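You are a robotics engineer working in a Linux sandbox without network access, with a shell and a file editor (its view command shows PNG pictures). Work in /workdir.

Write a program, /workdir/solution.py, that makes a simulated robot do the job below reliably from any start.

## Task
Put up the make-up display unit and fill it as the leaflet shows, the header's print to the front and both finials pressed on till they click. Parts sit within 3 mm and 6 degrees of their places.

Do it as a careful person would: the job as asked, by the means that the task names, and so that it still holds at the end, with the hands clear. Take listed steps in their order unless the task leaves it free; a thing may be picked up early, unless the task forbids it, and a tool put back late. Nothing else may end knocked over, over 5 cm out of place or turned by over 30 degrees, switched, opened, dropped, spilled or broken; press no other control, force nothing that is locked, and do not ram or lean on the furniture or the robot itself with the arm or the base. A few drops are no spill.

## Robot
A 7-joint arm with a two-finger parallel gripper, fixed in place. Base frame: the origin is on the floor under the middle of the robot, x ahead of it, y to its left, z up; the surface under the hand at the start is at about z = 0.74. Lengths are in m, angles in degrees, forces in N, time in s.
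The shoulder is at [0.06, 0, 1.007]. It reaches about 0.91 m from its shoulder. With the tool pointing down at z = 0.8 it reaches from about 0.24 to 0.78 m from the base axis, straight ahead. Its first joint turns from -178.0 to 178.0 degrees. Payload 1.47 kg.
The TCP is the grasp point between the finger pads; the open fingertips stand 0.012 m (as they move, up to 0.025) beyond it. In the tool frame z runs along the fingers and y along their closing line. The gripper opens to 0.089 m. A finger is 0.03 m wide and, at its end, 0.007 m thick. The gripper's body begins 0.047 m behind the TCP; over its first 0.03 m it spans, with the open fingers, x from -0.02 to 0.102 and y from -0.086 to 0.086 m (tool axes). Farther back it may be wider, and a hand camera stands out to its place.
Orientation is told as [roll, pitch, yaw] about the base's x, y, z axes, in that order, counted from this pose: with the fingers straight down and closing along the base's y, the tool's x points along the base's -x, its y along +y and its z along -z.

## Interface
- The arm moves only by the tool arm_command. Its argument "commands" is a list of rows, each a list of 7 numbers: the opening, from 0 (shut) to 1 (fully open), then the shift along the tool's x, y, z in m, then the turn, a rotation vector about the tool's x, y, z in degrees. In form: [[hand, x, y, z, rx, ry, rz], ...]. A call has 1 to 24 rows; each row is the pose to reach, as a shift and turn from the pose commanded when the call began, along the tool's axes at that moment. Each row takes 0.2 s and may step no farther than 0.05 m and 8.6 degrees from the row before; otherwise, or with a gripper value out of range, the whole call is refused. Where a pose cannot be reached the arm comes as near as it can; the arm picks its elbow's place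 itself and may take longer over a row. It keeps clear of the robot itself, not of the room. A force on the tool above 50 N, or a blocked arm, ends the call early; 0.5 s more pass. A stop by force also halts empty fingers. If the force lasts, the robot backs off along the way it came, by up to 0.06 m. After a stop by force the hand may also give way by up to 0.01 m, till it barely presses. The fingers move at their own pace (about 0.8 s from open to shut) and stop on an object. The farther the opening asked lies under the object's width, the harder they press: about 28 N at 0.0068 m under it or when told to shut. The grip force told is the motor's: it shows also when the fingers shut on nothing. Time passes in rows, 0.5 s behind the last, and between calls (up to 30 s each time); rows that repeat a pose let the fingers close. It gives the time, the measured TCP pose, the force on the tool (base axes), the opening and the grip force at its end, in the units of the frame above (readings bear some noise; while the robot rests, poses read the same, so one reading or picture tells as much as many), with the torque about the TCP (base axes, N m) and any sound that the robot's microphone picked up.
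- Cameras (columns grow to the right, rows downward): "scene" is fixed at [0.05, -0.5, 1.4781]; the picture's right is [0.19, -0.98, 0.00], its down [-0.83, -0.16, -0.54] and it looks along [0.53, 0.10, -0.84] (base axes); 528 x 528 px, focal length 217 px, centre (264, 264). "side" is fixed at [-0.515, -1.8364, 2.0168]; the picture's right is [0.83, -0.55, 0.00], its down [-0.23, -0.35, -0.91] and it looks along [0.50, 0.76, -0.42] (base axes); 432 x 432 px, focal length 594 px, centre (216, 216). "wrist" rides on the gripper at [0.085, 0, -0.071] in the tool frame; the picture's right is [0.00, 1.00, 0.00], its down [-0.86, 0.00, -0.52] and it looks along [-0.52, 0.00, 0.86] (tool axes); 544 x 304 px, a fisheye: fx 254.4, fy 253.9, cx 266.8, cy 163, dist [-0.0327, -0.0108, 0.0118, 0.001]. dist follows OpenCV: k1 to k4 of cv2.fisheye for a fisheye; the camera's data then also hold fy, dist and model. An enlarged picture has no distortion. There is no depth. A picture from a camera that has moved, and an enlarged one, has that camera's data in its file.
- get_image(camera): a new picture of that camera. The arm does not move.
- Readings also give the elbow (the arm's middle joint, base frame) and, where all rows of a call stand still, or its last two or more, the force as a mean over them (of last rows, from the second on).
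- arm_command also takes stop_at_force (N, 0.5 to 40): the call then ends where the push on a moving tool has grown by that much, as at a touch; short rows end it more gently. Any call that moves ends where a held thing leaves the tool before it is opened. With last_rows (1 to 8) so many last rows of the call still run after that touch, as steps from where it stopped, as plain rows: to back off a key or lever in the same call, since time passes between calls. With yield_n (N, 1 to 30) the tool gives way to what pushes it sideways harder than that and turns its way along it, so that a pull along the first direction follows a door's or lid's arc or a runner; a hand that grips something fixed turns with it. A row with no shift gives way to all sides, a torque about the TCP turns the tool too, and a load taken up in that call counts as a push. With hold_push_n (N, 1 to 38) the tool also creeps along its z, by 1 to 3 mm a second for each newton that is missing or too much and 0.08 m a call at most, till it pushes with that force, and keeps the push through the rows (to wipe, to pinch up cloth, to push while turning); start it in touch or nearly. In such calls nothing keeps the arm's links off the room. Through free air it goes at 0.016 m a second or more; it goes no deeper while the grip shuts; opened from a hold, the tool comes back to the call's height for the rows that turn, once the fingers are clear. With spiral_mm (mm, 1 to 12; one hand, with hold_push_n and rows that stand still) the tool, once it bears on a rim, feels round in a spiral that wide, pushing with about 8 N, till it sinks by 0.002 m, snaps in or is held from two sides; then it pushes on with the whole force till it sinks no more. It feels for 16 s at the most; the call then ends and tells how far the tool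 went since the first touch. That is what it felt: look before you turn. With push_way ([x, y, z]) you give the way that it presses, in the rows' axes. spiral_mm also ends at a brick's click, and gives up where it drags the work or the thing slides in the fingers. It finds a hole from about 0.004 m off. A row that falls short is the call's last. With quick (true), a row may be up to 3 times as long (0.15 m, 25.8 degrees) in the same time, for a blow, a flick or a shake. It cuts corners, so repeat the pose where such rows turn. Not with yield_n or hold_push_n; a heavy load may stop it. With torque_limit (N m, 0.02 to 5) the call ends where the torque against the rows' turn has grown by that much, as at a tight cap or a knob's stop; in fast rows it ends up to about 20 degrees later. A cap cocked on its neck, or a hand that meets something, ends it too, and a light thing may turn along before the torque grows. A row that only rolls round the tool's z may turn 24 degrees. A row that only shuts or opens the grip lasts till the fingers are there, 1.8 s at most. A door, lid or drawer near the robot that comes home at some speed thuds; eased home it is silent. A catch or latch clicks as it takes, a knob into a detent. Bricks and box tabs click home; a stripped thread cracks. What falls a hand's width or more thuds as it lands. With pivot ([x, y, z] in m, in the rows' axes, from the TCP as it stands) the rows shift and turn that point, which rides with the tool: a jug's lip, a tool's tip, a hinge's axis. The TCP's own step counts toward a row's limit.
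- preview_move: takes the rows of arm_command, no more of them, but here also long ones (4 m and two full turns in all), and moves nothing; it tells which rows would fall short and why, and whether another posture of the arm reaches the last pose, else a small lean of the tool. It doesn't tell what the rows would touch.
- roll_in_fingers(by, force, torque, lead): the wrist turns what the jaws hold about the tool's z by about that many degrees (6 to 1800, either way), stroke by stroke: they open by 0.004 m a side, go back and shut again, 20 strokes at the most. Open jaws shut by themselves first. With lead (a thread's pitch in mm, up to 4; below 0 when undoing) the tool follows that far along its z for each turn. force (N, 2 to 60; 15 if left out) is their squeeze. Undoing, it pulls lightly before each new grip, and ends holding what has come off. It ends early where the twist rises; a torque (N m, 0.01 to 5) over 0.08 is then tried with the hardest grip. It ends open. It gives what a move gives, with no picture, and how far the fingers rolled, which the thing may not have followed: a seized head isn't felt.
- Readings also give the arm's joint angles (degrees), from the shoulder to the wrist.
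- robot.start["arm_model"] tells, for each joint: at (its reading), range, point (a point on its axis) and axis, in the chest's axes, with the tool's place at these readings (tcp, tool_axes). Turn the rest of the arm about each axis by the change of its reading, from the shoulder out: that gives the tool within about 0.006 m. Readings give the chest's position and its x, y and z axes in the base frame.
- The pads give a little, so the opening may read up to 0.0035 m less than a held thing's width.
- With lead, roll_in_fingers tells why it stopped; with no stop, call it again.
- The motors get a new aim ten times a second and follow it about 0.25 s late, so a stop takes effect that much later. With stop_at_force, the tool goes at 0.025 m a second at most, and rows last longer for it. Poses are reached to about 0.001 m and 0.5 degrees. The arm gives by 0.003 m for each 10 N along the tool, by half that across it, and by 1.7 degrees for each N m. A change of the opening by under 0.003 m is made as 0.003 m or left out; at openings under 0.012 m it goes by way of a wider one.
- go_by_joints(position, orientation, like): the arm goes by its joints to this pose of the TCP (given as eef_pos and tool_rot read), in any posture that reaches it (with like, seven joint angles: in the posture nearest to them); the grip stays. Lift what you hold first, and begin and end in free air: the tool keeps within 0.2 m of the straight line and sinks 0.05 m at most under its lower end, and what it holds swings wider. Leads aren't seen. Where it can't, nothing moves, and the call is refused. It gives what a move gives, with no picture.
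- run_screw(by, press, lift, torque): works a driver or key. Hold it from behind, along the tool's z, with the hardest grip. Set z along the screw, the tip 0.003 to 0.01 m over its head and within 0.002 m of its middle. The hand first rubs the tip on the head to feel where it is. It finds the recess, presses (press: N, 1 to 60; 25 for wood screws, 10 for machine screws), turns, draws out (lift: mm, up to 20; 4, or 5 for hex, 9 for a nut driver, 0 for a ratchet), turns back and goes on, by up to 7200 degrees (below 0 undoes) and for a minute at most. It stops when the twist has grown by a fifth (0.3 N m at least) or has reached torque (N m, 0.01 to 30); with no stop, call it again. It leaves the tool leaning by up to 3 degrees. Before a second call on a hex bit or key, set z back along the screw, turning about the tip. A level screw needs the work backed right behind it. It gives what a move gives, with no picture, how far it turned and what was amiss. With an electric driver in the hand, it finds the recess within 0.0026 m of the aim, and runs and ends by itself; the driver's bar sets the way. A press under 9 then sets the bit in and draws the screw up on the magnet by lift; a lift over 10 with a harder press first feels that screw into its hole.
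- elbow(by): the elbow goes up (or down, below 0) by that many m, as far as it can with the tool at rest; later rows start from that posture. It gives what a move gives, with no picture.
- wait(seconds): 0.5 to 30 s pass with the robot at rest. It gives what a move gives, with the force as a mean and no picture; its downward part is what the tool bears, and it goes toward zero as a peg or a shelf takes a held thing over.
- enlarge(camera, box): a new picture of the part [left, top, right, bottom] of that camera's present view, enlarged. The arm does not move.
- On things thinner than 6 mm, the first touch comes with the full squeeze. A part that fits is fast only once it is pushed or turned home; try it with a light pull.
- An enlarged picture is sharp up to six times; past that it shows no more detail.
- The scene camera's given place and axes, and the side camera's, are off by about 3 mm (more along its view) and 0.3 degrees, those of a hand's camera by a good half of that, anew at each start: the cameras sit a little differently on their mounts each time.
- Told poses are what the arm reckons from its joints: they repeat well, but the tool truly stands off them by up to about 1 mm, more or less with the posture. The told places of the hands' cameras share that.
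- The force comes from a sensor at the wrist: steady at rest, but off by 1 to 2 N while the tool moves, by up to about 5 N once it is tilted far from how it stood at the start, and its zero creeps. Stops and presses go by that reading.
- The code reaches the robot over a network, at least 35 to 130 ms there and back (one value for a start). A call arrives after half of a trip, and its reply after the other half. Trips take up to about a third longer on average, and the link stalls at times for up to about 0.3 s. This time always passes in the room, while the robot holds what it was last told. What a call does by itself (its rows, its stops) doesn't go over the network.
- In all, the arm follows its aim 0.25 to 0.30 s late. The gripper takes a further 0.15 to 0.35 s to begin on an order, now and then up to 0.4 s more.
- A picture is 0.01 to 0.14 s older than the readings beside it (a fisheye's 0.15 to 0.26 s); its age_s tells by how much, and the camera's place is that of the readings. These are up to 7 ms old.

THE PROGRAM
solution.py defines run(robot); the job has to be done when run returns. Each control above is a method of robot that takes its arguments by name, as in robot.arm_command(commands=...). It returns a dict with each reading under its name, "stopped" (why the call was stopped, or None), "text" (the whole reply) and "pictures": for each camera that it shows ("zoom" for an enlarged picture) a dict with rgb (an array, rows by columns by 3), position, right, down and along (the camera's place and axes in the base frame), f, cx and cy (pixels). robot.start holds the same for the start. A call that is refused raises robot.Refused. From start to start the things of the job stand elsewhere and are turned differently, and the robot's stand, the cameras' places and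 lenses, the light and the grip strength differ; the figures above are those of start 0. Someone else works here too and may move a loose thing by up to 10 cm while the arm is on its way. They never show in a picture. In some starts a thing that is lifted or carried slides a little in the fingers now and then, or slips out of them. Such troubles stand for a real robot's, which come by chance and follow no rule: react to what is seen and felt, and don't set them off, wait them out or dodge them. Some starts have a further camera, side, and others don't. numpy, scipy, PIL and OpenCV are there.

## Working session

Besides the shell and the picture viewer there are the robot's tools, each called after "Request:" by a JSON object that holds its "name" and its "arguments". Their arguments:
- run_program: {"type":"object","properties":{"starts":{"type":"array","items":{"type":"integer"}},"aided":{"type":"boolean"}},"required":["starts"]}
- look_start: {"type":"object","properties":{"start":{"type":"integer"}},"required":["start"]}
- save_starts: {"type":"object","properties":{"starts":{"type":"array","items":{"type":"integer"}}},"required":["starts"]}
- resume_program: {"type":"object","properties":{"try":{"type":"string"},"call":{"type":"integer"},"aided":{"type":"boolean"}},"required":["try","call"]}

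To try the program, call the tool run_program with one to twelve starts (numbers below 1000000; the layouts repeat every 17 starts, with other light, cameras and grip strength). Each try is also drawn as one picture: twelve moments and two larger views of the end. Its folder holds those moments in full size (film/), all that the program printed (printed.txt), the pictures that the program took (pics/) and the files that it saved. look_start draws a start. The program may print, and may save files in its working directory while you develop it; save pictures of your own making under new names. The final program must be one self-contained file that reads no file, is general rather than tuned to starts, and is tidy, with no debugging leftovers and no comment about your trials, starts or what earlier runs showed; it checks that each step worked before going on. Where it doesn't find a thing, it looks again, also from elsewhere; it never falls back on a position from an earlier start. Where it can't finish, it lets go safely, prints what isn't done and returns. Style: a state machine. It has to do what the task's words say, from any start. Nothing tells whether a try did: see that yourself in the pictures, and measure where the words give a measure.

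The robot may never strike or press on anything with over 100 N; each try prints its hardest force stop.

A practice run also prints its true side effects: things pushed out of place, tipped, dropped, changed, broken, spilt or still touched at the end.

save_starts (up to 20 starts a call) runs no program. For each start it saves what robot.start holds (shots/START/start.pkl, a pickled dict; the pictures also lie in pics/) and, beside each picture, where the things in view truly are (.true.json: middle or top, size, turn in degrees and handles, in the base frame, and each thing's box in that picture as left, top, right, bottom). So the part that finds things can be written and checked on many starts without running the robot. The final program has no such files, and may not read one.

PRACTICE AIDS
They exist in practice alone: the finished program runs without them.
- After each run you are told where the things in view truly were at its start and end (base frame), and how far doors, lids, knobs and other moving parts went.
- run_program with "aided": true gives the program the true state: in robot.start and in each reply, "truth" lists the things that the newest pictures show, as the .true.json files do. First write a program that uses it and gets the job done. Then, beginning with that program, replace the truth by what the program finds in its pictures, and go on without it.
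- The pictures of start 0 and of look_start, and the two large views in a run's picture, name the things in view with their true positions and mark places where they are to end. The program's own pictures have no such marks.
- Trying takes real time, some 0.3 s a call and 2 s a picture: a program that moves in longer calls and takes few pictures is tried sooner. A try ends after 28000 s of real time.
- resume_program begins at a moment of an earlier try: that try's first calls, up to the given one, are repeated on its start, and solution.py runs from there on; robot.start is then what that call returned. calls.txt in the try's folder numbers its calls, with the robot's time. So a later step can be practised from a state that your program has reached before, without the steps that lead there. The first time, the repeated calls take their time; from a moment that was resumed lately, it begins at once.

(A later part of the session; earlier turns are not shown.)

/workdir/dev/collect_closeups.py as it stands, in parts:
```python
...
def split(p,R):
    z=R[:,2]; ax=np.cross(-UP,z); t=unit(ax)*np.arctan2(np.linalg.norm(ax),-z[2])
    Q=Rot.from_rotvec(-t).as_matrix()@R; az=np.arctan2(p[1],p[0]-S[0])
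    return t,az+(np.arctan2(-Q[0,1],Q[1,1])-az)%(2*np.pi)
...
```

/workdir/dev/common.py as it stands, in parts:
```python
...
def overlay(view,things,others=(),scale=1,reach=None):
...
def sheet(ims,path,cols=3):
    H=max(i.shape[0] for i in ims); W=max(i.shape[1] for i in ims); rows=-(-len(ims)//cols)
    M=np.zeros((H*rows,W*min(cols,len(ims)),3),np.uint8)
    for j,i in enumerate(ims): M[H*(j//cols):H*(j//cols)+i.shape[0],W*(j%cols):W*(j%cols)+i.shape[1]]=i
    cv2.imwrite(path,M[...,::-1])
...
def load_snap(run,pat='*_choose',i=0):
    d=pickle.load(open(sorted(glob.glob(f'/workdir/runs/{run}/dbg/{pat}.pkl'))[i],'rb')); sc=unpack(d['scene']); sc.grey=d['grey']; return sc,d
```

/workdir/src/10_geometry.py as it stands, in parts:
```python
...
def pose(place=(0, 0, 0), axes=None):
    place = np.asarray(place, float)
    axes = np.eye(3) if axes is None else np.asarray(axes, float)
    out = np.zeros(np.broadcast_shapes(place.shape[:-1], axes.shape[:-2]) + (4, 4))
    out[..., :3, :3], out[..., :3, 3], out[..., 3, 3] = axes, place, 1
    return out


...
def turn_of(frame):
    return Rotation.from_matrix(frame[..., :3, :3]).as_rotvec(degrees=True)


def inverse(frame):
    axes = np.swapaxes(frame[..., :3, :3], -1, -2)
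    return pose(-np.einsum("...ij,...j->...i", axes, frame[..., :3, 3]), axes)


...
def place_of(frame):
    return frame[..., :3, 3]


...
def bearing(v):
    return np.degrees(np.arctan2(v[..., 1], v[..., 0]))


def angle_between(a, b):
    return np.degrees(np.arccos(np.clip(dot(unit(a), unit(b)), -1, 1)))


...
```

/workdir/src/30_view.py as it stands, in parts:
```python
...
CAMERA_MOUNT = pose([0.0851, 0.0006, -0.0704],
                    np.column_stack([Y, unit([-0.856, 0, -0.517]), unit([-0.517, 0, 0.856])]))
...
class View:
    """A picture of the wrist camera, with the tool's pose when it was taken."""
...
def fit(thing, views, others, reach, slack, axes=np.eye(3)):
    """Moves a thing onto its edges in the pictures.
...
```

Request:
{"name": "run_program", "arguments": {"starts": [1,2,3,4,5,6], "aided": true}}

```text
start 1: the program ran to its end; ended at 158 s after 100 calls; force stops 0; side effects: none; picture: runs/019_start1/film.png
truly, at the start (base frame, m): tester unit base middle [0.582, -0.07, 0.763], turned -90.0 degrees; lipstick rail middle [0.484, 0.293, 0.764], turned -15.0 degrees; beige tester lipstick middle [0.646, 0.115, 0.785], turned 52.0 degrees; pink tester lipstick middle [0.705, 0.271, 0.785], turned 42.0 degrees; orange tester lipstick middle [0.655, 0.163, 0.785], turned -27.0 degrees; red tester lipstick middle [0.692, 0.221, 0.785], turned 93.0 degrees; purple tester lipstick middle [0.662, 0.351, 0.785], turned 13.0 degrees; brown tester lipstick middle [0.493, 0.183, 0.785], turned -49.0 degrees; pink shadow pot middle [0.523, -0.355, 0.76], turned -166.0 degrees; gold shadow pot middle [0.552, -0.26, 0.76], turned 36.0 degrees; teal shadow pot middle [0.458, -0.468, 0.758], turned 176.0 degrees;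 purple shadow pot middle [0.64, -0.321, 0.76], turned -88.0 degrees; light foundation bottle middle [0.419, -0.272, 0.754], turned -90.0 degrees; dark foundation bottle middle [0.438, -0.377, 0.784], turned 92.0 degrees; grooved post middle [0.607, -0.26, 0.818], turned -90.0 degrees; grooved post middle [0.607, -0.46, 0.818], turned -90.0 degrees
truly, at the end (base frame, m): tester unit base middle [0.582, -0.07, 0.763], turned -90.0 degrees; lipstick rail middle [0.579, -0.07, 0.769], turned -90.0 degrees; beige tester lipstick middle [0.579, 0.0, 0.798], turned 0.0 degrees; pink tester lipstick middle [0.709, 0.274, 0.785], turned -138.0 degrees; orange tester lipstick middle [0.655, 0.163, 0.785], turned -27.0 degrees; red tester lipstick middle [0.692, 0.221, 0.785], turned 93.0 degrees; purple tester lipstick middle [0.662, 0.351, 0.785], turned 13.0 degrees; brown tester lipstick middle [0.493, 0.183, 0.785], turned -49.0 degrees; pink shadow pot middle [0.523, -0.355, 0.76], turned -166.0 degrees; gold shadow pot middle [0.552, -0.26, 0.76], turned 36.0 degrees; teal shadow pot middle [0.458, -0.468, 0.758], turned 176.0 degrees; purple shadow pot middle [0.64, -0.321, 0.76], turned -88.0 degrees; light foundation bottle middle [0.419, -0.272, 0.754], turned -90.0 degrees; dark foundation bottle middle [0.438, -0.377, 0.784], turned 92.0 degrees; grooved post middle [0.607, -0.26, 0.818], turned -90.0 degrees; grooved post middle [0.607, -0.46, 0.818], turned -90.0 degrees
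rail: 0.4
beige lipstick: 0.3
align: what carries the pink lipstick isn't in place
survey: the arm has no free way there
survey: the arm has no free way there
survey: the arm has no free way there
survey: the arm has no free way there
survey: the arm has no free way there
survey: the arm has no free way there
survey: the arm has no free way there
survey: the arm has no free way there
survey: the arm has no free way there
survey: the arm has no free way there
survey: the arm has no free way there
survey: the arm has no free way there
survey: the arm has no free way there
survey: the arm has no free way there
survey: the arm has no free way there
survey: the arm has no free way there
survey: the arm has no free way there
survey: the arm has no free way there
survey: the arm has no free way there
survey: the arm has no free way there
survey: the arm has no free way there
survey: the arm has no free way there
survey: the arm has no free way there
survey: the arm has no free way there
Not in place: rail, beige lipstick, pink lipstick, orange lipstick, red lipstick, purple lipstick, brown lipstick, light bottle, dark bottle, pink pot, gold pot, teal pot, purple pot, left post, right post, header, left finial, right finial
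finish: the arm has no free way there

start 2: the program ran to its end; ended at 1253 s after 852 calls; force stops 0; side effects: none; picture: runs/019_start2/film.png
truly, at the start (base frame, m): tester unit base middle [0.532, -0.12, 0.763], turned -90.0 degrees; lipstick rail middle [0.407, 0.247, 0.763], turned -127.0 degrees; beige tester lipstick middle [0.695, 0.143, 0.749], turned -66.0 degrees; pink tester lipstick middle [0.532, 0.221, 0.785], turned -18.0 degrees; orange tester lipstick middle [0.649, 0.319, 0.785], turned -164.0 degrees; red tester lipstick middle [0.52, 0.303, 0.785], turned -177.0 degrees; purple tester lipstick middle [0.574, 0.287, 0.785], turned 45.0 degrees; brown tester lipstick middle [0.503, 0.269, 0.785], turned -25.0 degrees; pink shadow pot middle [0.387, -0.333, 0.752], turned -24.0 degrees; gold shadow pot middle [0.456, -0.309, 0.76], turned 112.0 degrees; teal shadow pot middle [0.49, -0.52, 0.76], turned -87.0 degrees; purple shadow pot middle [0.483, -0.385, 0.76], turned -87.0 degrees; light foundation bottle middle [0.58, -0.391, 0.792], turned 78.0 degrees; dark foundation bottle middle [0.473, -0.445, 0.792], turned -59.0 degrees; grooved post middle [0.569, -0.314, 0.818], turned -87.0 degrees; grooved post middle [0.58, -0.514, 0.818], turned -87.0 degrees
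truly, at the end (base frame, m): tester unit base middle [0.532, -0.12, 0.763], turned -90.0 degrees; lipstick rail middle [0.529, -0.121, 0.769], turned 90.0 degrees; beige tester lipstick middle [0.53, -0.051, 0.798], turned -90.0 degrees; pink tester lipstick middle [0.53, -0.079, 0.798], turned 0.0 degrees; orange tester lipstick middle [0.529, -0.106, 0.798], turned 179.0 degrees; red tester lipstick middle [0.545, 0.039, 0.749], turned -177.0 degrees; purple tester lipstick middle [0.529, -0.163, 0.798], turned -1.0 degrees; brown tester lipstick middle [0.529, -0.191, 0.798], turned 180.0 degrees; pink shadow pot middle [0.469, -0.03, 0.766], turned 26.0 degrees; gold shadow pot middle [0.469, -0.09, 0.766], turned -6.0 degrees; teal shadow pot middle [0.469, -0.15, 0.766], turned -61.0 degrees; purple shadow pot middle [0.469, -0.21, 0.766], turned 164.0 degrees; light foundation bottle middle [0.529, -0.009, 0.797], turned 38.0 degrees; dark foundation bottle middle [0.528, -0.229, 0.797], turned -81.0 degrees; grooved post middle [0.601, -0.016, 0.823], turned -91.0 degrees; grooved post middle [0.6, -0.226, 0.823], turned -90.0 degrees
rail: -0.2
pink lipstick: -0.2
orange lipstick: 1.0
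carry: the arm didn't get where it should (stopped in row 13: the held thing left the tool; the commanded pose is now the measured one)
purple lipstick: 1.1
brown lipstick: 0.8
beige lipstick: -0.0
light bottle: 0.7
dark bottle: 1.2
pink pot: 0.5
gold pot: 0.5
teal pot: -0.0
purple pot: 0.1
left post: 0.7
right post: 1.0
header: 100.7
  100.0
header: 100.8
  100.7
header: 99.9
  98.6
insert: the header doesn't go into its seat
header: 103.1
  93.6
header: 90.1
  83.9
insert: the header doesn't go into its seat
left finial: 0.5
right finial: 2.5
Not in place: red lipstick, header

start 3: the program ran to its end; ended at 582 s after 451 calls; force stops 0; side effects: none; picture: runs/019_start3/film.png
truly, at the start (base frame, m): tester unit base middle [0.669, -0.029, 0.763], turned -90.0 degrees; lipstick rail middle [0.527, 0.272, 0.764], turned -145.0 degrees; beige tester lipstick middle [0.609, 0.402, 0.785], turned 71.0 degrees; pink tester lipstick middle [0.657, 0.328, 0.785], turned -141.0 degrees; orange tester lipstick middle [0.659, 0.17, 0.785], turned 6.0 degrees; red tester lipstick middle [0.458, 0.417, 0.749], turned -99.0 degrees; purple tester lipstick middle [0.686, 0.28, 0.785], turned 82.0 degrees; brown tester lipstick middle [0.696, 0.396, 0.785], turned 62.0 degrees; pink shadow pot middle [0.643, -0.295, 0.76], turned 9.0 degrees; gold shadow pot middle [0.519, -0.202, 0.76], turned 120.0 degrees; teal shadow pot middle [0.508, -0.392, 0.758], turned -90.0 degrees; purple shadow pot middle [0.567, -0.276, 0.76], turned -90.0 degrees; light foundation bottle middle [0.619, -0.353, 0.792], turned -35.0 degrees; dark foundation bottle middle [0.589, -0.223, 0.792], turned 116.0 degrees; grooved post middle [0.657, -0.21, 0.818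], turned -90.0 degrees; grooved post middle [0.657, -0.41, 0.818], turned -90.0 degrees
truly, at the end (base frame, m): tester unit base middle [0.669, -0.029, 0.763], turned -90.0 degrees; lipstick rail middle [0.666, -0.029, 0.769], turned 90.0 degrees; beige tester lipstick middle [0.665, 0.042, 0.798], turned 0.0 degrees; pink tester lipstick middle [0.665, 0.013, 0.798], turned 90.0 degrees; orange tester lipstick middle [0.666, -0.015, 0.798], turned -180.0 degrees; red tester lipstick middle [0.666, -0.043, 0.798], turned -90.0 degrees; purple tester lipstick middle [0.666, -0.071, 0.798], turned 90.0 degrees; brown tester lipstick middle [0.666, -0.099, 0.798], turned 91.0 degrees; pink shadow pot middle [0.605, 0.061, 0.766], turned 67.0 degrees; gold shadow pot middle [0.604, 0.0, 0.766], turned 148.0 degrees; teal shadow pot middle [0.606, -0.059, 0.766], turned -93.0 degrees; purple shadow pot middle [0.606, -0.119, 0.766], turned -57.0 degrees; light foundation bottle middle [0.665, 0.08, 0.797], turned 86.0 degrees; dark foundation bottle middle [0.667, -0.139, 0.797], turned 65.0 degrees; grooved post middle [0.736, 0.076, 0.823], turned -90.0 degrees; grooved post middle [0.738, -0.134, 0.823], turned -90.0 degrees
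rail: -0.3
beige lipstick: 0.3
pink lipstick: 1.1
orange lipstick: 0.2
purple lipstick: 1.2
brown lipstick: -0.0
red lipstick: 0.4
light bottle: 0.8
dark bottle: 1.2
pink pot: 0.6
gold pot: 0.5
purple pot: 0.5
teal pot: 0.4
left post: 0.8
right post: 0.9
left finial: 1.7
right finial: 2.1
Not in place: header, left finial (no click), right finial (no click)

start 4: the program ran to its end; ended at 834 s after 695 calls; force stops 0; side effects: none; picture: runs/019_start4/film.png
truly, at the start (base frame, m): tester unit base middle [0.435, -0.079, 0.763], turned 5.0 degrees; lipstick rail middle [0.371, 0.23, 0.764], turned 135.0 degrees; beige tester lipstick middle [0.512, 0.258, 0.785], turned -129.0 degrees; pink tester lipstick middle [0.557, 0.101, 0.785], turned -33.0 degrees; orange tester lipstick middle [0.512, 0.213, 0.785], turned -37.0 degrees; red tester lipstick middle [0.507, 0.098, 0.785], turned 32.0 degrees; purple tester lipstick middle [0.633, 0.278, 0.751], turned -118.0 degrees; brown tester lipstick middle [0.566, 0.426, 0.749], turned -1.0 degrees; pink shadow pot middle [0.356, -0.435, 0.758], turned 124.0 degrees; gold shadow pot middle [0.432, -0.241, 0.76], turned -44.0 degrees; teal shadow pot middle [0.438, -0.466, 0.76], turned -177.0 degrees; purple shadow pot middle [0.368, -0.342, 0.76], turned 9.0 degrees; light foundation bottle middle [0.421, -0.348, 0.792], turned 91.0 degrees; dark foundation bottle middle [0.546, -0.272, 0.792], turned -3.0 degrees; grooved post middle [0.507, -0.26, 0.818], turned -90.0 degrees; grooved post middle [0.507, -0.46, 0.818], turned -90.0 degrees
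truly, at the end (base frame, m): tester unit base middle [0.435, -0.079, 0.763], turned 5.0 degrees; lipstick rail middle [0.435, -0.084, 0.769], turned -175.0 degrees; beige tester lipstick middle [0.365, -0.089, 0.798], turned -176.0 degrees; pink tester lipstick middle [0.393, -0.087, 0.798], turned -85.0 degrees; orange tester lipstick middle [0.42, -0.085, 0.798], turned -85.0 degrees; red tester lipstick middle [0.448, -0.082, 0.798], turned 5.0 degrees; purple tester lipstick middle [0.477, -0.08, 0.798], turned 5.0 degrees; brown tester lipstick middle [0.504, -0.077, 0.798], turned -175.0 degrees; pink shadow pot middle [0.356, -0.435, 0.758], turned 124.0 degrees; gold shadow pot middle [0.411, -0.146, 0.766], turned 4.0 degrees; teal shadow pot middle [0.47, -0.141, 0.766], turned 117.0 degrees; purple shadow pot middle [0.529, -0.135, 0.766], turned -15.0 degrees; light foundation bottle middle [0.326, -0.092, 0.797], turned 122.0 degrees; dark foundation bottle middle [0.545, -0.073, 0.797], turned -3.0 degrees; grooved post middle [0.325, -0.019, 0.823], turned 5.0 degrees; grooved post middle [0.534, -0.003, 0.823], turned 5.0 degrees
rail: -0.1
beige lipstick: 1.0
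pink lipstick: 1.7
orange lipstick: 2.3
red lipstick: 2.9
brown lipstick: 2.9
purple lipstick: 2.9
light bottle: 0.6
dark bottle: 1.1
approach: the pink pot isn't where it was
approach: the pink pot isn't where it was
approach: the pink pot isn't where it was
approach: the pink pot isn't where it was
approach: the pink pot isn't where it was
approach: the pink pot isn't where it was
approach: the pink pot isn't where it was
teal pot: 0.1
purple pot: 8.9
  0.8
gold pot: 1.1
left post: 0.5
right post: -0.3
header: -1.1
right finial: 1.7
Not in place: pink pot, left finial

start 5: the program ran to its end; ended at 744 s after 552 calls; force stops 0; side effects: none; picture: runs/019_start5/film.png
truly, at the start (base frame, m): tester unit base middle [0.54, -0.069, 0.763], turned -93.0 degrees; lipstick rail middle [0.468, 0.338, 0.764], turned 95.0 degrees; beige tester lipstick middle [0.607, 0.099, 0.785], turned -11.0 degrees; pink tester lipstick middle [0.532, 0.103, 0.785], turned -175.0 degrees; orange tester lipstick middle [0.348, 0.173, 0.749], turned 9.0 degrees; red tester lipstick middle [0.672, 0.347, 0.768], turned -81.0 degrees; purple tester lipstick middle [0.663, 0.257, 0.777], turned 128.0 degrees; brown tester lipstick middle [0.577, 0.134, 0.785], turned -2.0 degrees; pink shadow pot middle [0.39, -0.345, 0.752], turned -155.0 degrees; gold shadow pot middle [0.512, -0.256, 0.76], turned 162.0 degrees; teal shadow pot middle [0.525, -0.394, 0.76], turned 176.0 degrees; purple shadow pot middle [0.509, -0.321, 0.76], turned 180.0 degrees; light foundation bottle middle [0.453, -0.316, 0.792], turned 150.0 degrees; dark foundation bottle middle [0.59, -0.334, 0.792], turned -11.0 degrees; grooved post middle [0.557, -0.26, 0.818], turned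 -90.0 degrees; grooved post middle [0.557, -0.46, 0.818], turned -90.0 degrees
truly, at the end (base frame, m): tester unit base middle [0.54, -0.069, 0.763], turned -93.0 degrees; lipstick rail middle [0.536, -0.069, 0.769], turned -93.0 degrees; beige tester lipstick middle [0.54, 0.001, 0.798], turned -3.0 degrees; pink tester lipstick middle [0.539, -0.027, 0.798], turned 87.0 degrees; orange tester lipstick middle [0.537, -0.055, 0.798], turned 87.0 degrees; red tester lipstick middle [0.536, -0.082, 0.798], turned -92.0 degrees; purple tester lipstick middle [0.535, -0.111, 0.798], turned 87.0 degrees; brown tester lipstick middle [0.533, -0.139, 0.798], turned -93.0 degrees; pink shadow pot middle [0.48, 0.024, 0.766], turned -112.0 degrees; gold shadow pot middle [0.477, -0.035, 0.766], turned -51.0 degrees; teal shadow pot middle [0.474, -0.095, 0.766], turned -93.0 degrees; purple shadow pot middle [0.472, -0.155, 0.766], turned -88.0 degrees; light foundation bottle middle [0.541, 0.041, 0.797], turned -103.0 degrees; dark foundation bottle middle [0.531, -0.178, 0.797], turned -55.0 degrees; grooved post middle [0.613, 0.033, 0.823], turned -93.0 degrees; grooved post middle [0.602, -0.177, 0.823], turned -92.0 degrees
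rail: -0.3
beige lipstick: 0.4
pink lipstick: 0.2
purple lipstick: 0.3
brown lipstick: 0.8
red lipstick: 0.2
align: there is no room for the hand at the orange lipstick
orange lipstick: 0.7
light bottle: 0.5
dark bottle: -0.2
pink pot: -0.1
teal pot: -0.0
purple pot: 0.2
gold pot: 0.1
left post: -0.2
right post: -0.3
header: -0.9
left finial: 1.8
Not in place: right finial

start 6: the program ran to its end; ended at 355 s after 267 calls; force stops 0; side effects: tester bottle0 is still touched; picture: runs/019_start6/film.png
truly, at the start (base frame, m): tester unit base middle [0.602, -0.102, 0.763], turned -2.0 degrees; lipstick rail middle [0.492, 0.154, 0.764], turned -8.0 degrees; beige tester lipstick middle [0.57, 0.313, 0.785], turned 162.0 degrees; pink tester lipstick middle [0.693, 0.13, 0.785], turned -121.0 degrees; orange tester lipstick middle [0.71, 0.248, 0.777], turned 149.0 degrees; red tester lipstick middle [0.61, 0.276, 0.785], turned 90.0 degrees; purple tester lipstick middle [0.705, 0.035, 0.749], turned 97.0 degrees; brown tester lipstick middle [0.562, 0.262, 0.785], turned 54.0 degrees; pink shadow pot middle [0.533, -0.457, 0.76], turned -84.0 degrees; gold shadow pot middle [0.5, -0.306, 0.76], turned 95.0 degrees; teal shadow pot middle [0.478, -0.503, 0.758], turned -176.0 degrees; purple shadow pot middle [0.47, -0.436, 0.758], turned 88.0 degrees; light foundation bottle middle [0.64, -0.377, 0.792], turned -117.0 degrees; dark foundation bottle middle [0.574, -0.515, 0.792], turned 77.0 degrees; grooved post middle [0.608, -0.314, 0.818], turned -84.0 degrees; grooved post middle [0.629, -0.513, 0.818], turned -84.0 degrees
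truly, at the end (base frame, m): tester unit base middle [0.602, -0.102, 0.763], turned -2.0 degrees; lipstick rail middle [0.602, -0.106, 0.769], turned -2.0 degrees; beige tester lipstick middle [0.532, -0.104, 0.798], turned 89.0 degrees; pink tester lipstick middle [0.561, -0.105, 0.798], turned -92.0 degrees; orange tester lipstick middle [0.588, -0.106, 0.798], turned -1.0 degrees; red tester lipstick middle [0.616, -0.107, 0.798], turned -2.0 degrees; purple tester lipstick middle [0.645, -0.108, 0.798], turned -2.0 degrees; brown tester lipstick middle [0.672, -0.109, 0.798], turned -1.0 degrees; pink shadow pot middle [0.533, -0.457, 0.76], turned -84.0 degrees; gold shadow pot middle [0.5, -0.306, 0.76], turned 95.0 degrees; teal shadow pot middle [0.478, -0.503, 0.758], turned -176.0 degrees; purple shadow pot middle [0.47, -0.436, 0.758], turned 88.0 degrees; light foundation bottle middle [0.644, -0.379, 0.793], turned -147.0 degrees; dark foundation bottle middle [0.574, -0.515, 0.792], turned 77.0 degrees; grooved post middle [0.608, -0.314, 0.818], turned -84.0 degrees; grooved post middle [0.629, -0.513, 0.818], turned -84.0 degrees
rail: 0.5
beige lipstick: 0.9
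pink lipstick: 1.0
orange lipstick: 1.3
red lipstick: 1.6
brown lipstick: 1.9
align: there is no room for the hand at the purple lipstick
purple lipstick: 0.2
align: there is no room for the hand at the light bottle
put_back: the arm didn't get where it should (it fell short)
survey: the arm has no free way there
survey: the arm has no free way there
survey: the arm has no free way there
survey: the arm has no free way there
survey: the arm has no free way there
survey: the arm has no free way there
survey: the arm has no free way there
survey: the arm has no free way there
survey: the arm has no free way there
survey: the arm has no free way there
survey: the arm has no free way there
survey: the arm has no free way there
survey: the arm has no free way there
survey: the arm has no free way there
survey: the arm has no free way there
survey: the arm has no free way there
survey: the arm has no free way there
survey: the arm has no free way there
survey: the arm has no free way there
survey: the arm has no free way there
survey: the arm has no free way there
survey: the arm has no free way there
survey: the arm has no free way there
Not in place: light bottle, dark bottle, pink pot, gold pot, teal pot, purple pot, left post, right post, header, left finial, right finial
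finish: the arm has no free way there
```

```bash
cd /workdir && cat > tr.sh <<'E'
#!/bin/sh
# usage: tr.sh run pattern before after [nth]: log lines around a match
f=/workdir/runs/$1/log.txt; n=$(grep -n -e "$2" $f | sed -n "${5:-1}p" | cut -d: -f1)
sed -n "$((n-$3)),$((n+$4))p" $f | grep -v -e get_image -e enlarge | sed "s/'last': \[[^]]*\]//; s/arm_command //; s/joints allow a turn about the tool's z of: \[[^]]*\]//; s/stop=None//; s/mean force: \[[^]]*\]//; s/; the commanded pose.*//; s/'push_way': \[[^]]*\],//; s/ *| *$//" | cut -c1-${W:-200}
E
chmod +x tr.sh; ./tr.sh 019_start1 TROUBLE 26 18; grep -e 'locate rail' runs/019_start1/log.txt; echo; ./tr.sh 019_start6 TROUBLE 22 16 2
```

```text
   locate beige lipstick [582.7   0.6 760.7] tilt 0.1 yaw -89.9 moved [ 0.4 -0.  -0.2] share 0.88/0.88/53
== choose after #81 beige lipstick
   plan pink lipstick -> pink lipstick mark 10.1 lean 0 w 0.019 grip [ 0.  0. 67.] q7 -20/87 cpu 0.3
== approach after #81 pink lipstick
#82 {'n': 10, } -> t126.7 p[0.7064, 0.2733, 0.8701] r[0.1, 0.3, -137.0] F[-0.1, -0.1, 0.1] w0.0281 q[17, 57, 13, 47, -11, 76, -16]
   locate pink lipstick [707.1 273.6 748. ] tilt 0.1 yaw 132.1 moved [-0.1  0.6 -0.1] share 0.82/0.83/70
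== grasp after #84 pink lipstick
#85 {'n': 1, } -> t127.7 p[0.7072, 0.2734, 0.8585] r[-0.1, -0.4, -137.8] F[0.0, 0.5, 0.0] w0.0281 q[18, 59, 12, 45, -11, 77, -15]
#86 {'stop_at_force': 6.0, 'n': 9, } -> t130.1 p[0.7075, 0.2733, 0.8151] r[-0.3, 0.0, -137.8] F[0.0, 0.3, 0.2] w0.0281 q[17, 60, 12, 51, -11, 70, -15]
#87 {'n': 1, } -> t131.4 p[0.7075, 0.2734, 0.8151] r[-0.3, 0.0, -137.8] F[0.0, 0.3, 0.3] w0.0188 q[17, 60, 12, 51, -11, 70, -15]
== carry after #87 pink lipstick
#88 {'n': 4, } -> t132.8 p[0.7079, 0.2734, 0.8402] r[-0.3, 0.0, -137.8] F[-0.1, 0.2, -0.3] w0.0188 q[17, 59, 12, 49, -11, 73, -15]
#89 {'n': 1, } -> t134.0 p[0.7077, 0.2738, 0.8674] r[-0.3, 0.1, -137.8] F[0.0, 0.4, -0.2] w0.0188 q[18, 58, 12, 45, -10, 77, -16]
#90 {'n': 20, } -> t138.6 p[0.581, -0.0267, 0.9221] r[-0.3, 0.2, 90.2] F[0.2, 0.1, -0.4] w0.0188 q[9, 12, -12, 110, 3, 58, 85]
== align after #91 pink lipstick
   held foot shift [-0.4  -0.45  0.07] turn [ 0.18 -0.25 -0.06] share 0.87/0.87/34
   locate rail [580.5 -68.2 752.6] tilt 0.0 yaw 90.4 moved [-1.8  0.9 -0. ] share 0.67/0.41/49
#93 {'n': 8, } -> t141.0 p[0.5785, -0.027, 0.8569] r[-0.3, 0.2, 90.2] F[-0.2, 0.4, -0.1] w0.0188 q[8, 17, -12, 115, 4, 48, 84]
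   held foot shift [ 0.21 -0.03  0.08] turn [ 0.06  0.12 -0.07] share 0.82/0.83/34
   locate rail [579.7 -65.9 752.5] tilt 0.0 yaw 90.1 moved [-0.8  2.4 -0.1] share 0.82/0.82/26
!! TROUBLE what carries the pink lipstick isn't in place
== recover after #94 pink lipstick
== put_back after #94 pink lipstick
#95 {'n': 3, } -> t142.3 p[0.5793, -0.0267, 0.922] r[-0.3, 0.2, 90.2] F[0.0, 0.4, -0.6] w0.0188 q[9, 12, -12, 110, 3, 58, 85]
#96 {'n': 19, } -> t146.8 p[0.7077, 0.2733, 0.8668] r[-0.4, -0.2, -138.1] F[0.0, 0.0, -0.2] w0.0188 q[18, 59, 12, 44, -10, 78, -16]
   held foot shift [-0.19  0.06 -0.07] turn [-0.08  0.08  0.01] share 0.86/0.86/34
#98 {'n': 24, } -> t152.5 p[0.7064, 0.2736, 0.8447] r[0.1, 0.4, 42.0] F[-0.1, 0.0, 0.1] w0.0188 q[30, 59, -16, 48, 14, 75, 156]
#99 {'stop_at_force': 3, 'n': 21, } -> t156.6 p[0.7067, 0.2733, 0.8153] r[0.1, 0.4, 42.0] F[-0.3, 0.4, 0.5] w0.0188 q[30, 61, -16, 50, 14, 71, 156] stop=stopped in row 18: the force on the tool change
#100 {'n': 1, } -> t157.8 p[0.7067, 0.2733, 0.8152] r[0.1, 0.4, 42.0] F[0.0, 0.2, 0.0] w0.0281 q[30, 61, -16, 50, 14, 71, 156]
== recover after #100 pink lipstick
== survey after #100 
!! TROUBLE the arm has no free way there
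== recover after #100 
== survey after #100 
!! TROUBLE the arm has no free way there
== recover after #100 
== survey after #100 
!! TROUBLE the arm has no free way there
   locate rail [488.3 293.7 747.8] tilt 5.0 yaw 164.5 moved [ 1.7 -0.6 -1.1] share 0.80/0.74/128
   locate rail [579.5 -73.  752.7] tilt 0.1 yaw 90.2 moved [ 0.3 -0.4 -0.1] share 0.83/0.74/136
   locate rail [582.4 -69.1 752.5] tilt 0.0 yaw 90.2 moved [ 2.9  3.9 -0.2] share 0.88/0.88/68
   locate rail [582.3 -69.  752.6] tilt 0.0 yaw 90.2 moved [-0.1  0.   0.1] share 0.89/0.90/50
   locate rail [582.3 -69.1 752.6] tilt 0.0 yaw 90.2 moved [ 0.  -0.1  0. ] share 0.86/0.87/54
   locate rail [580.5 -68.2 752.6] tilt 0.0 yaw 90.4 moved [-1.8  0.9 -0. ] share 0.67/0.41/49
   locate rail [579.7 -65.9 752.5] tilt 0.0 yaw 90.1 moved [-0.8  2.4 -0.1] share 0.82/0.82/26

   held foot shift [ 6.11 -0.64  7.05] turn [ 0.19  9.89 -0.04] share 0.52/0.40/50
   locate base [ 601.7 -101.8  739.1] tilt 0.1 yaw -1.9 moved [-0.  -0.2  0.2] share 0.85/0.85/85
#251 {'n': 10, } -> t336.3 p[0.5028, -0.1062, 0.8656] r[0.0, -9.7, 163.1] F[-0.4, 0.5, 4.8] w0.0224 q[3, 12, -18, 118, 5, 60, 0]
   held foot shift [-0.52 -0.65  0.17] turn [ 0.64 -0.35 -0.11] share 0.41/0.34/49
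   locate base [ 601.6 -101.6  739.1] tilt 0.0 yaw -1.9 moved [-0.1  0.3 -0.1] share 0.89/0.90/48
#253 {'n': 3, } -> t337.7 p[0.5027, -0.1045, 0.8657] r[0.8, -9.1, 162.9] F[0.6, -0.8, 8.1] w0.0224 q[4, 12, -18, 119, 4, 59, 1]
   held foot shift [-0.64 -0.31 -0.22] turn [ 0.55 -0.24 -0.1 ] share 0.42/0.33/50
   locate base [ 601.1 -101.8  739.1] tilt 0.1 yaw -2.0 moved [-0.5 -0.2  0. ] share 0.90/0.91/49
#255 {'n': 3, } -> t339.0 p[0.5032, -0.1044, 0.8656] r[1.1, -9.1, 162.9] F[1.8, 0.5, 11.6] w0.0224 q[4, 12, -18, 119, 4, 59, 1]
   held foot shift [-0.43 -0.21  0.01] turn [ 0.33 -0.27 -0.06] share 0.45/0.36/51
   locate base [ 601.2 -101.6  739.1] tilt 0.1 yaw -1.9 moved [0.1 0.1 0. ] share 0.90/0.91/49
#257 {'n': 3, } -> t340.3 p[0.5028, -0.104, 0.8656] r[1.5, -8.4, 162.6] F[4.4, -0.1, 16.2] w0.0224 q[4, 11, -18, 120, 3, 58, 2]
   held foot shift [-0.68 -0.28 -1.47] turn [ 0.34 -0.92 -0.05] share 0.44/0.36/49
   locate base [ 601.4 -101.9  739.1] tilt 0.0 yaw -2.0 moved [ 0.2 -0.3 -0. ] share 0.89/0.90/48
#259 {'n': 3, } -> t341.7 p[0.5023, -0.1053, 0.8651] r[2.1, -8.0, 162.9] F[4.6, -2.4, 22.3] w0.0228 q[4, 11, -18, 120, 2, 57, 2]
   held foot shift [-6.08 -0.2   6.89] turn [ 0.39  5.06 -0.09] share 0.37/0.33/54
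   locate base [ 601.4 -102.   739. ] tilt 0.0 yaw -1.9 moved [-0.  -0.  -0.1] share 0.89/0.90/45
!! TROUBLE there is no room for the hand at the light bottle
== recover after #260 light bottle
== put_back after #260 light bottle
#261 {'n': 3, } -> t343.2 p[0.4962, -0.1021, 0.9345] r[2.9, -9.3, 162.8] F[0.0, 0.4, -1.4] w0.0228 q[5, 5, -18, 115, -1, 70, 4]
#262 {'n': 1, } -> t344.0 p[0.5018, -0.1054, 0.9488] r[2.4, -8.3, 162.9] F[-0.2, 0.4, -1.2] w0.0228 q[5, 5, -18, 113, 0, 71, 4]
#263 {'n': 15, } -> t347.6 p[0.6421, -0.377, 0.8921] r[-0.3, -0.1, 143.4] F[0.2, 0.0, -1.6] w0.0228 q[-23, 55, -23, 49, 20, 79, -4]
   held foot shift [0. 0. 0.] turn [0. 0. 0.] share 0.24/0.10/54
#265 {'n': 8, } -> t349.1 p[0.6395, -0.3868, 0.8917] r[-2.5, -4.8, 118.9] F[-0.1, 0.2, -1.7] w0.0228 q[-31, 68, -21, 24, 23, 93, 22]  | out of reach, approached as far as the arm can: row 4 (row 4: th
#266 {'stop_at_force': 3, 'n': 24, } -> t354.3 p[0.6397, -0.3866, 0.8528] r[-2.5, -4.7, 119.0] F[0.3, 0.2, -0.3] w0.0228 q[-30, 62, -15, 40, 18, 82, 21] stop=stopped in row 23: the force on the tool c
#267 {'n': 1, } -> t355.5 p[0.6397, -0.3866, 0.8527] r[-2.5, -4.7, 119.0] F[0.2, 0.4, -1.0] w0.032 q[-30, 62, -15, 40, 18, 82, 21]
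== recover after #267 light bottle
== survey after #267 
!! TROUBLE the arm has no free way there
== recover after #267 
== survey after #267 
!! TROUBLE the arm has no free way there
```

```bash
cd /workdir && cat > dev/pics.py <<'E'
import sys,glob,cv2,numpy as np
ims=[]
S=int(sys.argv[1])
for a in sys.argv[2:]:
    run,pat=a.split(':'); 
    for f in sorted(glob.glob(f'/workdir/runs/{run}/dbg/{pat}*.jpg'))[:1]:
        im=cv2.resize(cv2.imread(f),(S,S),interpolation=cv2.INTER_AREA); cv2.putText(im,f.split('/')[-3][4:]+' '+f.split('/')[-1][:-4],(3,12),0,0.45,(0,255,255)); ims.append(im)
c=min(len(ims),max(1,1250//S)); ims+=[0*ims[0]]*(-len(ims)%c)
cv2.imwrite('/workdir/v/a.png',np.vstack([np.hstack(ims[i:i+c]) for i in range(0,len(ims),c)]))
E
ls runs/019_start1/dbg | grep rail.jpg | tr '\n' ' '; grep -e 'mount' -e '  base' -e 'locate base' runs/019_start1/log.txt;  ./tr.sh 019_start6 TROUBLE 44 -23 2; ls runs/019_start6/dbg | tail -60 | grep jpg | tr '\n' ' '; python3 dev/pics.py 400 019_start1:0064 019_start1:0092 019_start1:0094 019_start6:0244 019_start6:0250 019_start6:0252
```

```text
0046_rail.jpg 0060_rail.jpg 0073_rail.jpg 0075_rail.jpg 0077_rail.jpg 0092_rail.jpg 0094_rail.jpg    mount [ 0.6  -1.09  1.13] [-0.37 -0.12 -0.09] cpu 31 missing []
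     base [586.1 -69.1 741.2] tilt 0.1 yaw -90.0
   locate base [583.  -72.7 739.4] tilt 0.1 yaw -89.8 moved [-3.1 -3.6 -1.8] share 0.79/0.77/127
   locate base [583.1 -72.9 739.4] tilt 0.2 yaw -89.8 moved [ 0.1 -0.3 -0.1] share 0.84/0.82/102
   locate purple lipstick [ 643.8 -107.2  759.5] tilt 0.0 yaw -91.8 moved [0.7 0.3 0.3] share 0.88/0.88/24
== choose after #237 purple lipstick
   plan light bottle -> light bottle mark 12.6 lean 0 w 0.022600000000000002 grip [ 0.  0. 88.] q7 4/4 cpu 1.0
== approach after #237 light bottle
#238 {'n': 1, } -> t320.0 p[0.6444, -0.1074, 0.88] r[-0.1, 0.0, 178.2] F[0.2, 0.0, -0.4] w0.028 q[2, 29, -15, 93, 9, 59, -14]
#239 {'n': 9, } -> t322.4 p[0.64, -0.3769, 0.8934] r[0.3, 0.0, 143.2] F[0.4, 0.4, -0.9] w0.032 q[-23, 54, -21, 50, 17, 78, -3]
   watch low: header 0.00/0.17 e0.92/42; left post 0.25/0.25 e0.81/51
   locate light bottle [ 640.3 -377.3  747.9] tilt 0.1 yaw 173.0 moved [ 0.6 -0.2 -0.1] share 0.89/0.89/84
== grasp after #241 light bottle
#242 {'n': 2, } -> t323.6 p[0.6408, -0.3772, 0.8719] r[-0.2, 0.1, 142.7] F[0.5, 0.0, -0.8] w0.032 q[-23, 54, -21, 53, 18, 75, -3]
#243 {'stop_at_force': 6.0, 'n': 8, } -> t325.8 p[0.6402, -0.3771, 0.8358] r[0.3, 0.0, 143.2] F[0.4, -0.2, -1.0] w0.032 q[-22, 56, -20, 56, 18, 70, -4]
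#244 {'n': 1, } -> t327.2 p[0.6402, -0.377, 0.8359] r[0.2, 0.0, 143.3] F[0.1, -0.2, -0.6] w0.0228 q[-22, 56, -20, 56, 18, 70, -4]
== carry after #244 light bottle
#245 {'n': 4, } -> t328.6 p[0.6409, -0.377, 0.8619] r[0.3, 0.0, 143.2] F[0.1, 0.1, -1.6] w0.0224 q[-23, 55, -21, 54, 17, 74, -3]
#246 {'n': 2, } -> t329.6 p[0.64, -0.3767, 0.8923] r[0.3, 0.0, 143.3] F[0.5, -0.2, -1.4] w0.0224 q[-23, 54, -21, 50, 17, 78, -3]
#247 elbow {'by': 0.2} -> t330.5 p[0.6401, -0.3767, 0.892] r[0.3, 0.0, 143.3] F[0.5, 0.2, -1.5] w0.0224 q[-23, 54, -21, 50, 17, 78, -3]  | out of reach, approached as far as the arm can: row 1
#248 {'n': 12, } -> t333.5 p[0.4915, -0.1024, 0.9402] r[-0.1, 0.0, 163.0] F[0.4, -0.2, -1.6] w0.0224 q[5, -3, -18, 125, -1, 58, 4]
== align after #249 light bottle
0145_rail.jpg 0147_rail.jpg 0149_rail.jpg 0153_brown_lipstick.jpg 0156_purple_lipstick.jpg 0158_purple_lipstick.jpg 0166_held.jpg 0171_purple_lipstick.jpg 0176_purple_lipstick.jpg 0183_rail.jpg 0185_rail.jpg 0222_purple_lipstick.jpg 0229_rail.jpg 0231_rail.jpg 0233_rail.jpg 0237_purple_lipstick.jpg 0241_light_bottle.jpg 0250_base.jpg 0252_base.jpg 0254_base.jpg 0256_base.jpg 0258_base.jpg 0260_base.jpg 
```

View /workdir/v/a.png

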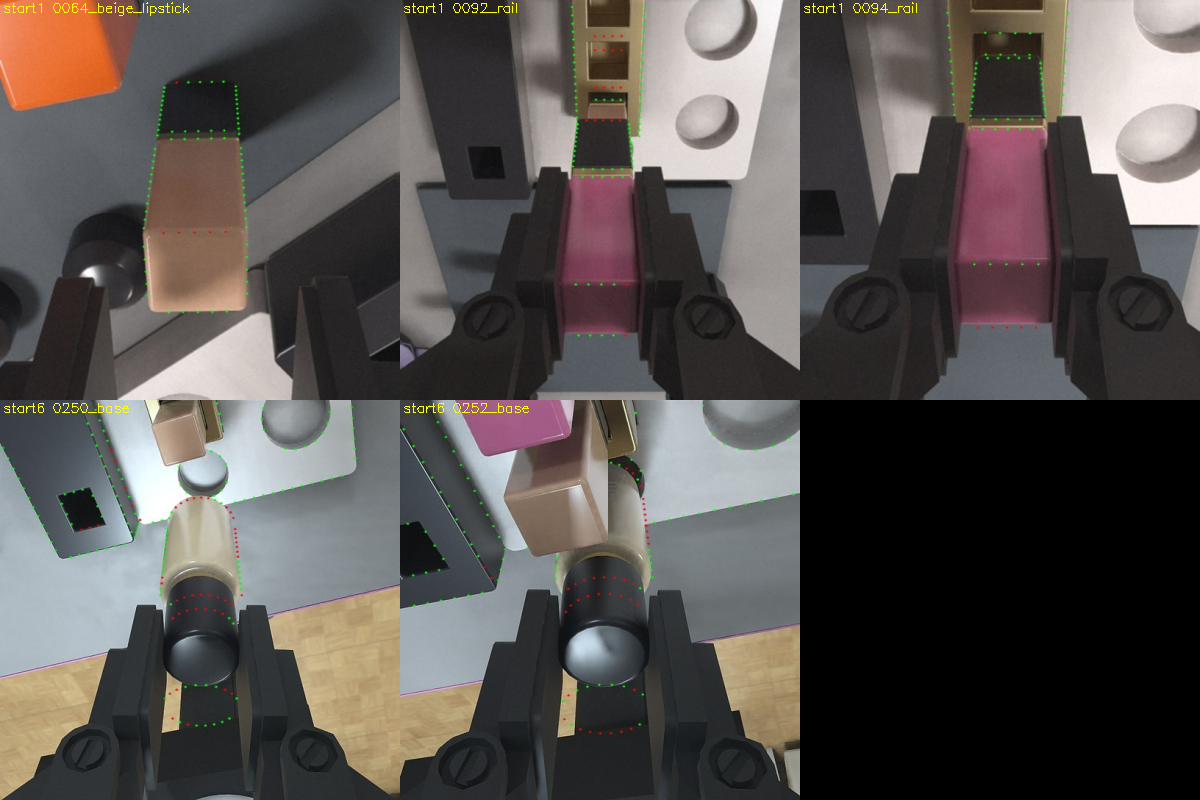

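```bash
cd /workdir && grep -e mount -e '     base' runs/019_start*/log.txt | awk -F: '{c[$1]++} c[$1]<=2' | cut -c6-120; cat >> dev/common.py <<'E'
def load_pics(run,kind='zoom'):
    return sorted(glob.glob(f'/workdir/runs/{run}/pics/*_{kind}.json'),key=lambda f:int(os.path.basename(f).split('_')[0]))
def load_view(f,opening=0.0888,mount=None):
    d=json.load(open(f)); d['rgb']=cv2.imread(f[:-5]+'.png')[...,::-1].copy(); return View(d,opening,CAMERA_MOUNT if mount is None else mount)
def desc(P): return f'{(place_of(P)*1000).round(1)} tilt {angle_between(P[:3,2],Z):.1f} yaw {bearing(P[:3,0]):.1f}'
def mdesc(m): d=inverse(CAMERA_MOUNT)@m; return f'{(place_of(d)*1000).round(2)} {turn_of(d).round(2)}'
E
cat > dev/cal5.py <<'E'
exec(open('/workdir/dev/common.py').read())
run=sys.argv[1]; fs=load_pics(run); sc,d=load_snap(run); base=sc.things['base']; ims=[]
for f in fs[9:15]:
    v=load_view(f,mount=d['mount']); r=max((fit(base,[v],[],reach,(10,10,.3,.2,.2,5)) for reach in(.003,.006,.012)),key=edge_merit); print(desc(r.thing.pose),'%.2f %.2f %.0f'%r[1:],'| as is %.2f'%fit(base,[v],[],.001,(.01,)*6).share)
    ims.append(cv2.resize(overlay(v,[r.thing]),(400,400),interpolation=cv2.INTER_AREA))
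sheet(ims,'/workdir/v/a.png')
E
python3 dev/cal5.py 019_start1
```

```text
019_start1/log.txt:   mount [ 0.6  -1.09  1.13] [-0.37 -0.12 -0.09] cpu 31 missing []
019_start1/log.txt:     base [586.1 -69.1 741.2] tilt 0.1 yaw -90.0
019_start2/log.txt:   mount [-0.93  0.08 -0.56] [ 0.08 -0.11 -0.01] cpu 27 missing []
019_start2/log.txt:     base [ 532.6 -123.3  738.7] tilt 0.1 yaw -90.5
019_start3/log.txt:   mount [ 0.88 -1.44 -1.05] [0.13 0.04 0.02] cpu 28 missing []
019_start3/log.txt:     base [670.1 -29.9 739.2] tilt 0.1 yaw -89.7
019_start4/log.txt:   mount [-0.82  0.5  -0.13] [0.09 0.16 0.11] cpu 53 missing ['right finial']
019_start4/log.txt:     base [435.9 -78.  739.2] tilt 0.1 yaw 4.8
019_start5/log.txt:   mount [-1.34  0.16 -0.22] [-0.02 -0.03  0.03] cpu 52 missing ['right finial']
019_start5/log.txt:     base [539.  -70.2 739.7] tilt 0.2 yaw -93.0
019_start6/log.txt:   mount [-0.18 -0.88 -1.88] [-0.02 -0.16 -0.1 ] cpu 31 missing []
019_start6/log.txt:     base [ 600.3 -106.1  739.5] tilt 0.5 yaw -2.3
[582.6 -72.1 740.9] tilt 0.1 yaw -89.8 0.66 0.54 317 | as is 0.17
[582.5 -72.4 740.9] tilt 0.1 yaw -89.8 0.67 0.54 325 | as is 0.16
[585.2 -70.7 741. ] tilt 0.2 yaw -89.9 0.67 0.50 302 | as is 0.18
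[584.8 -68.1 741.1] tilt 0.1 yaw -89.9 0.71 0.54 310 | as is 0.12
[580.6 -67.8 740.9] tilt 0.1 yaw -90.0 0.51 0.45 278 | as is 0.16
[580.9 -68.1 741.1] tilt 0.1 yaw -90.0 0.64 0.50 279 | as is 0.18
```

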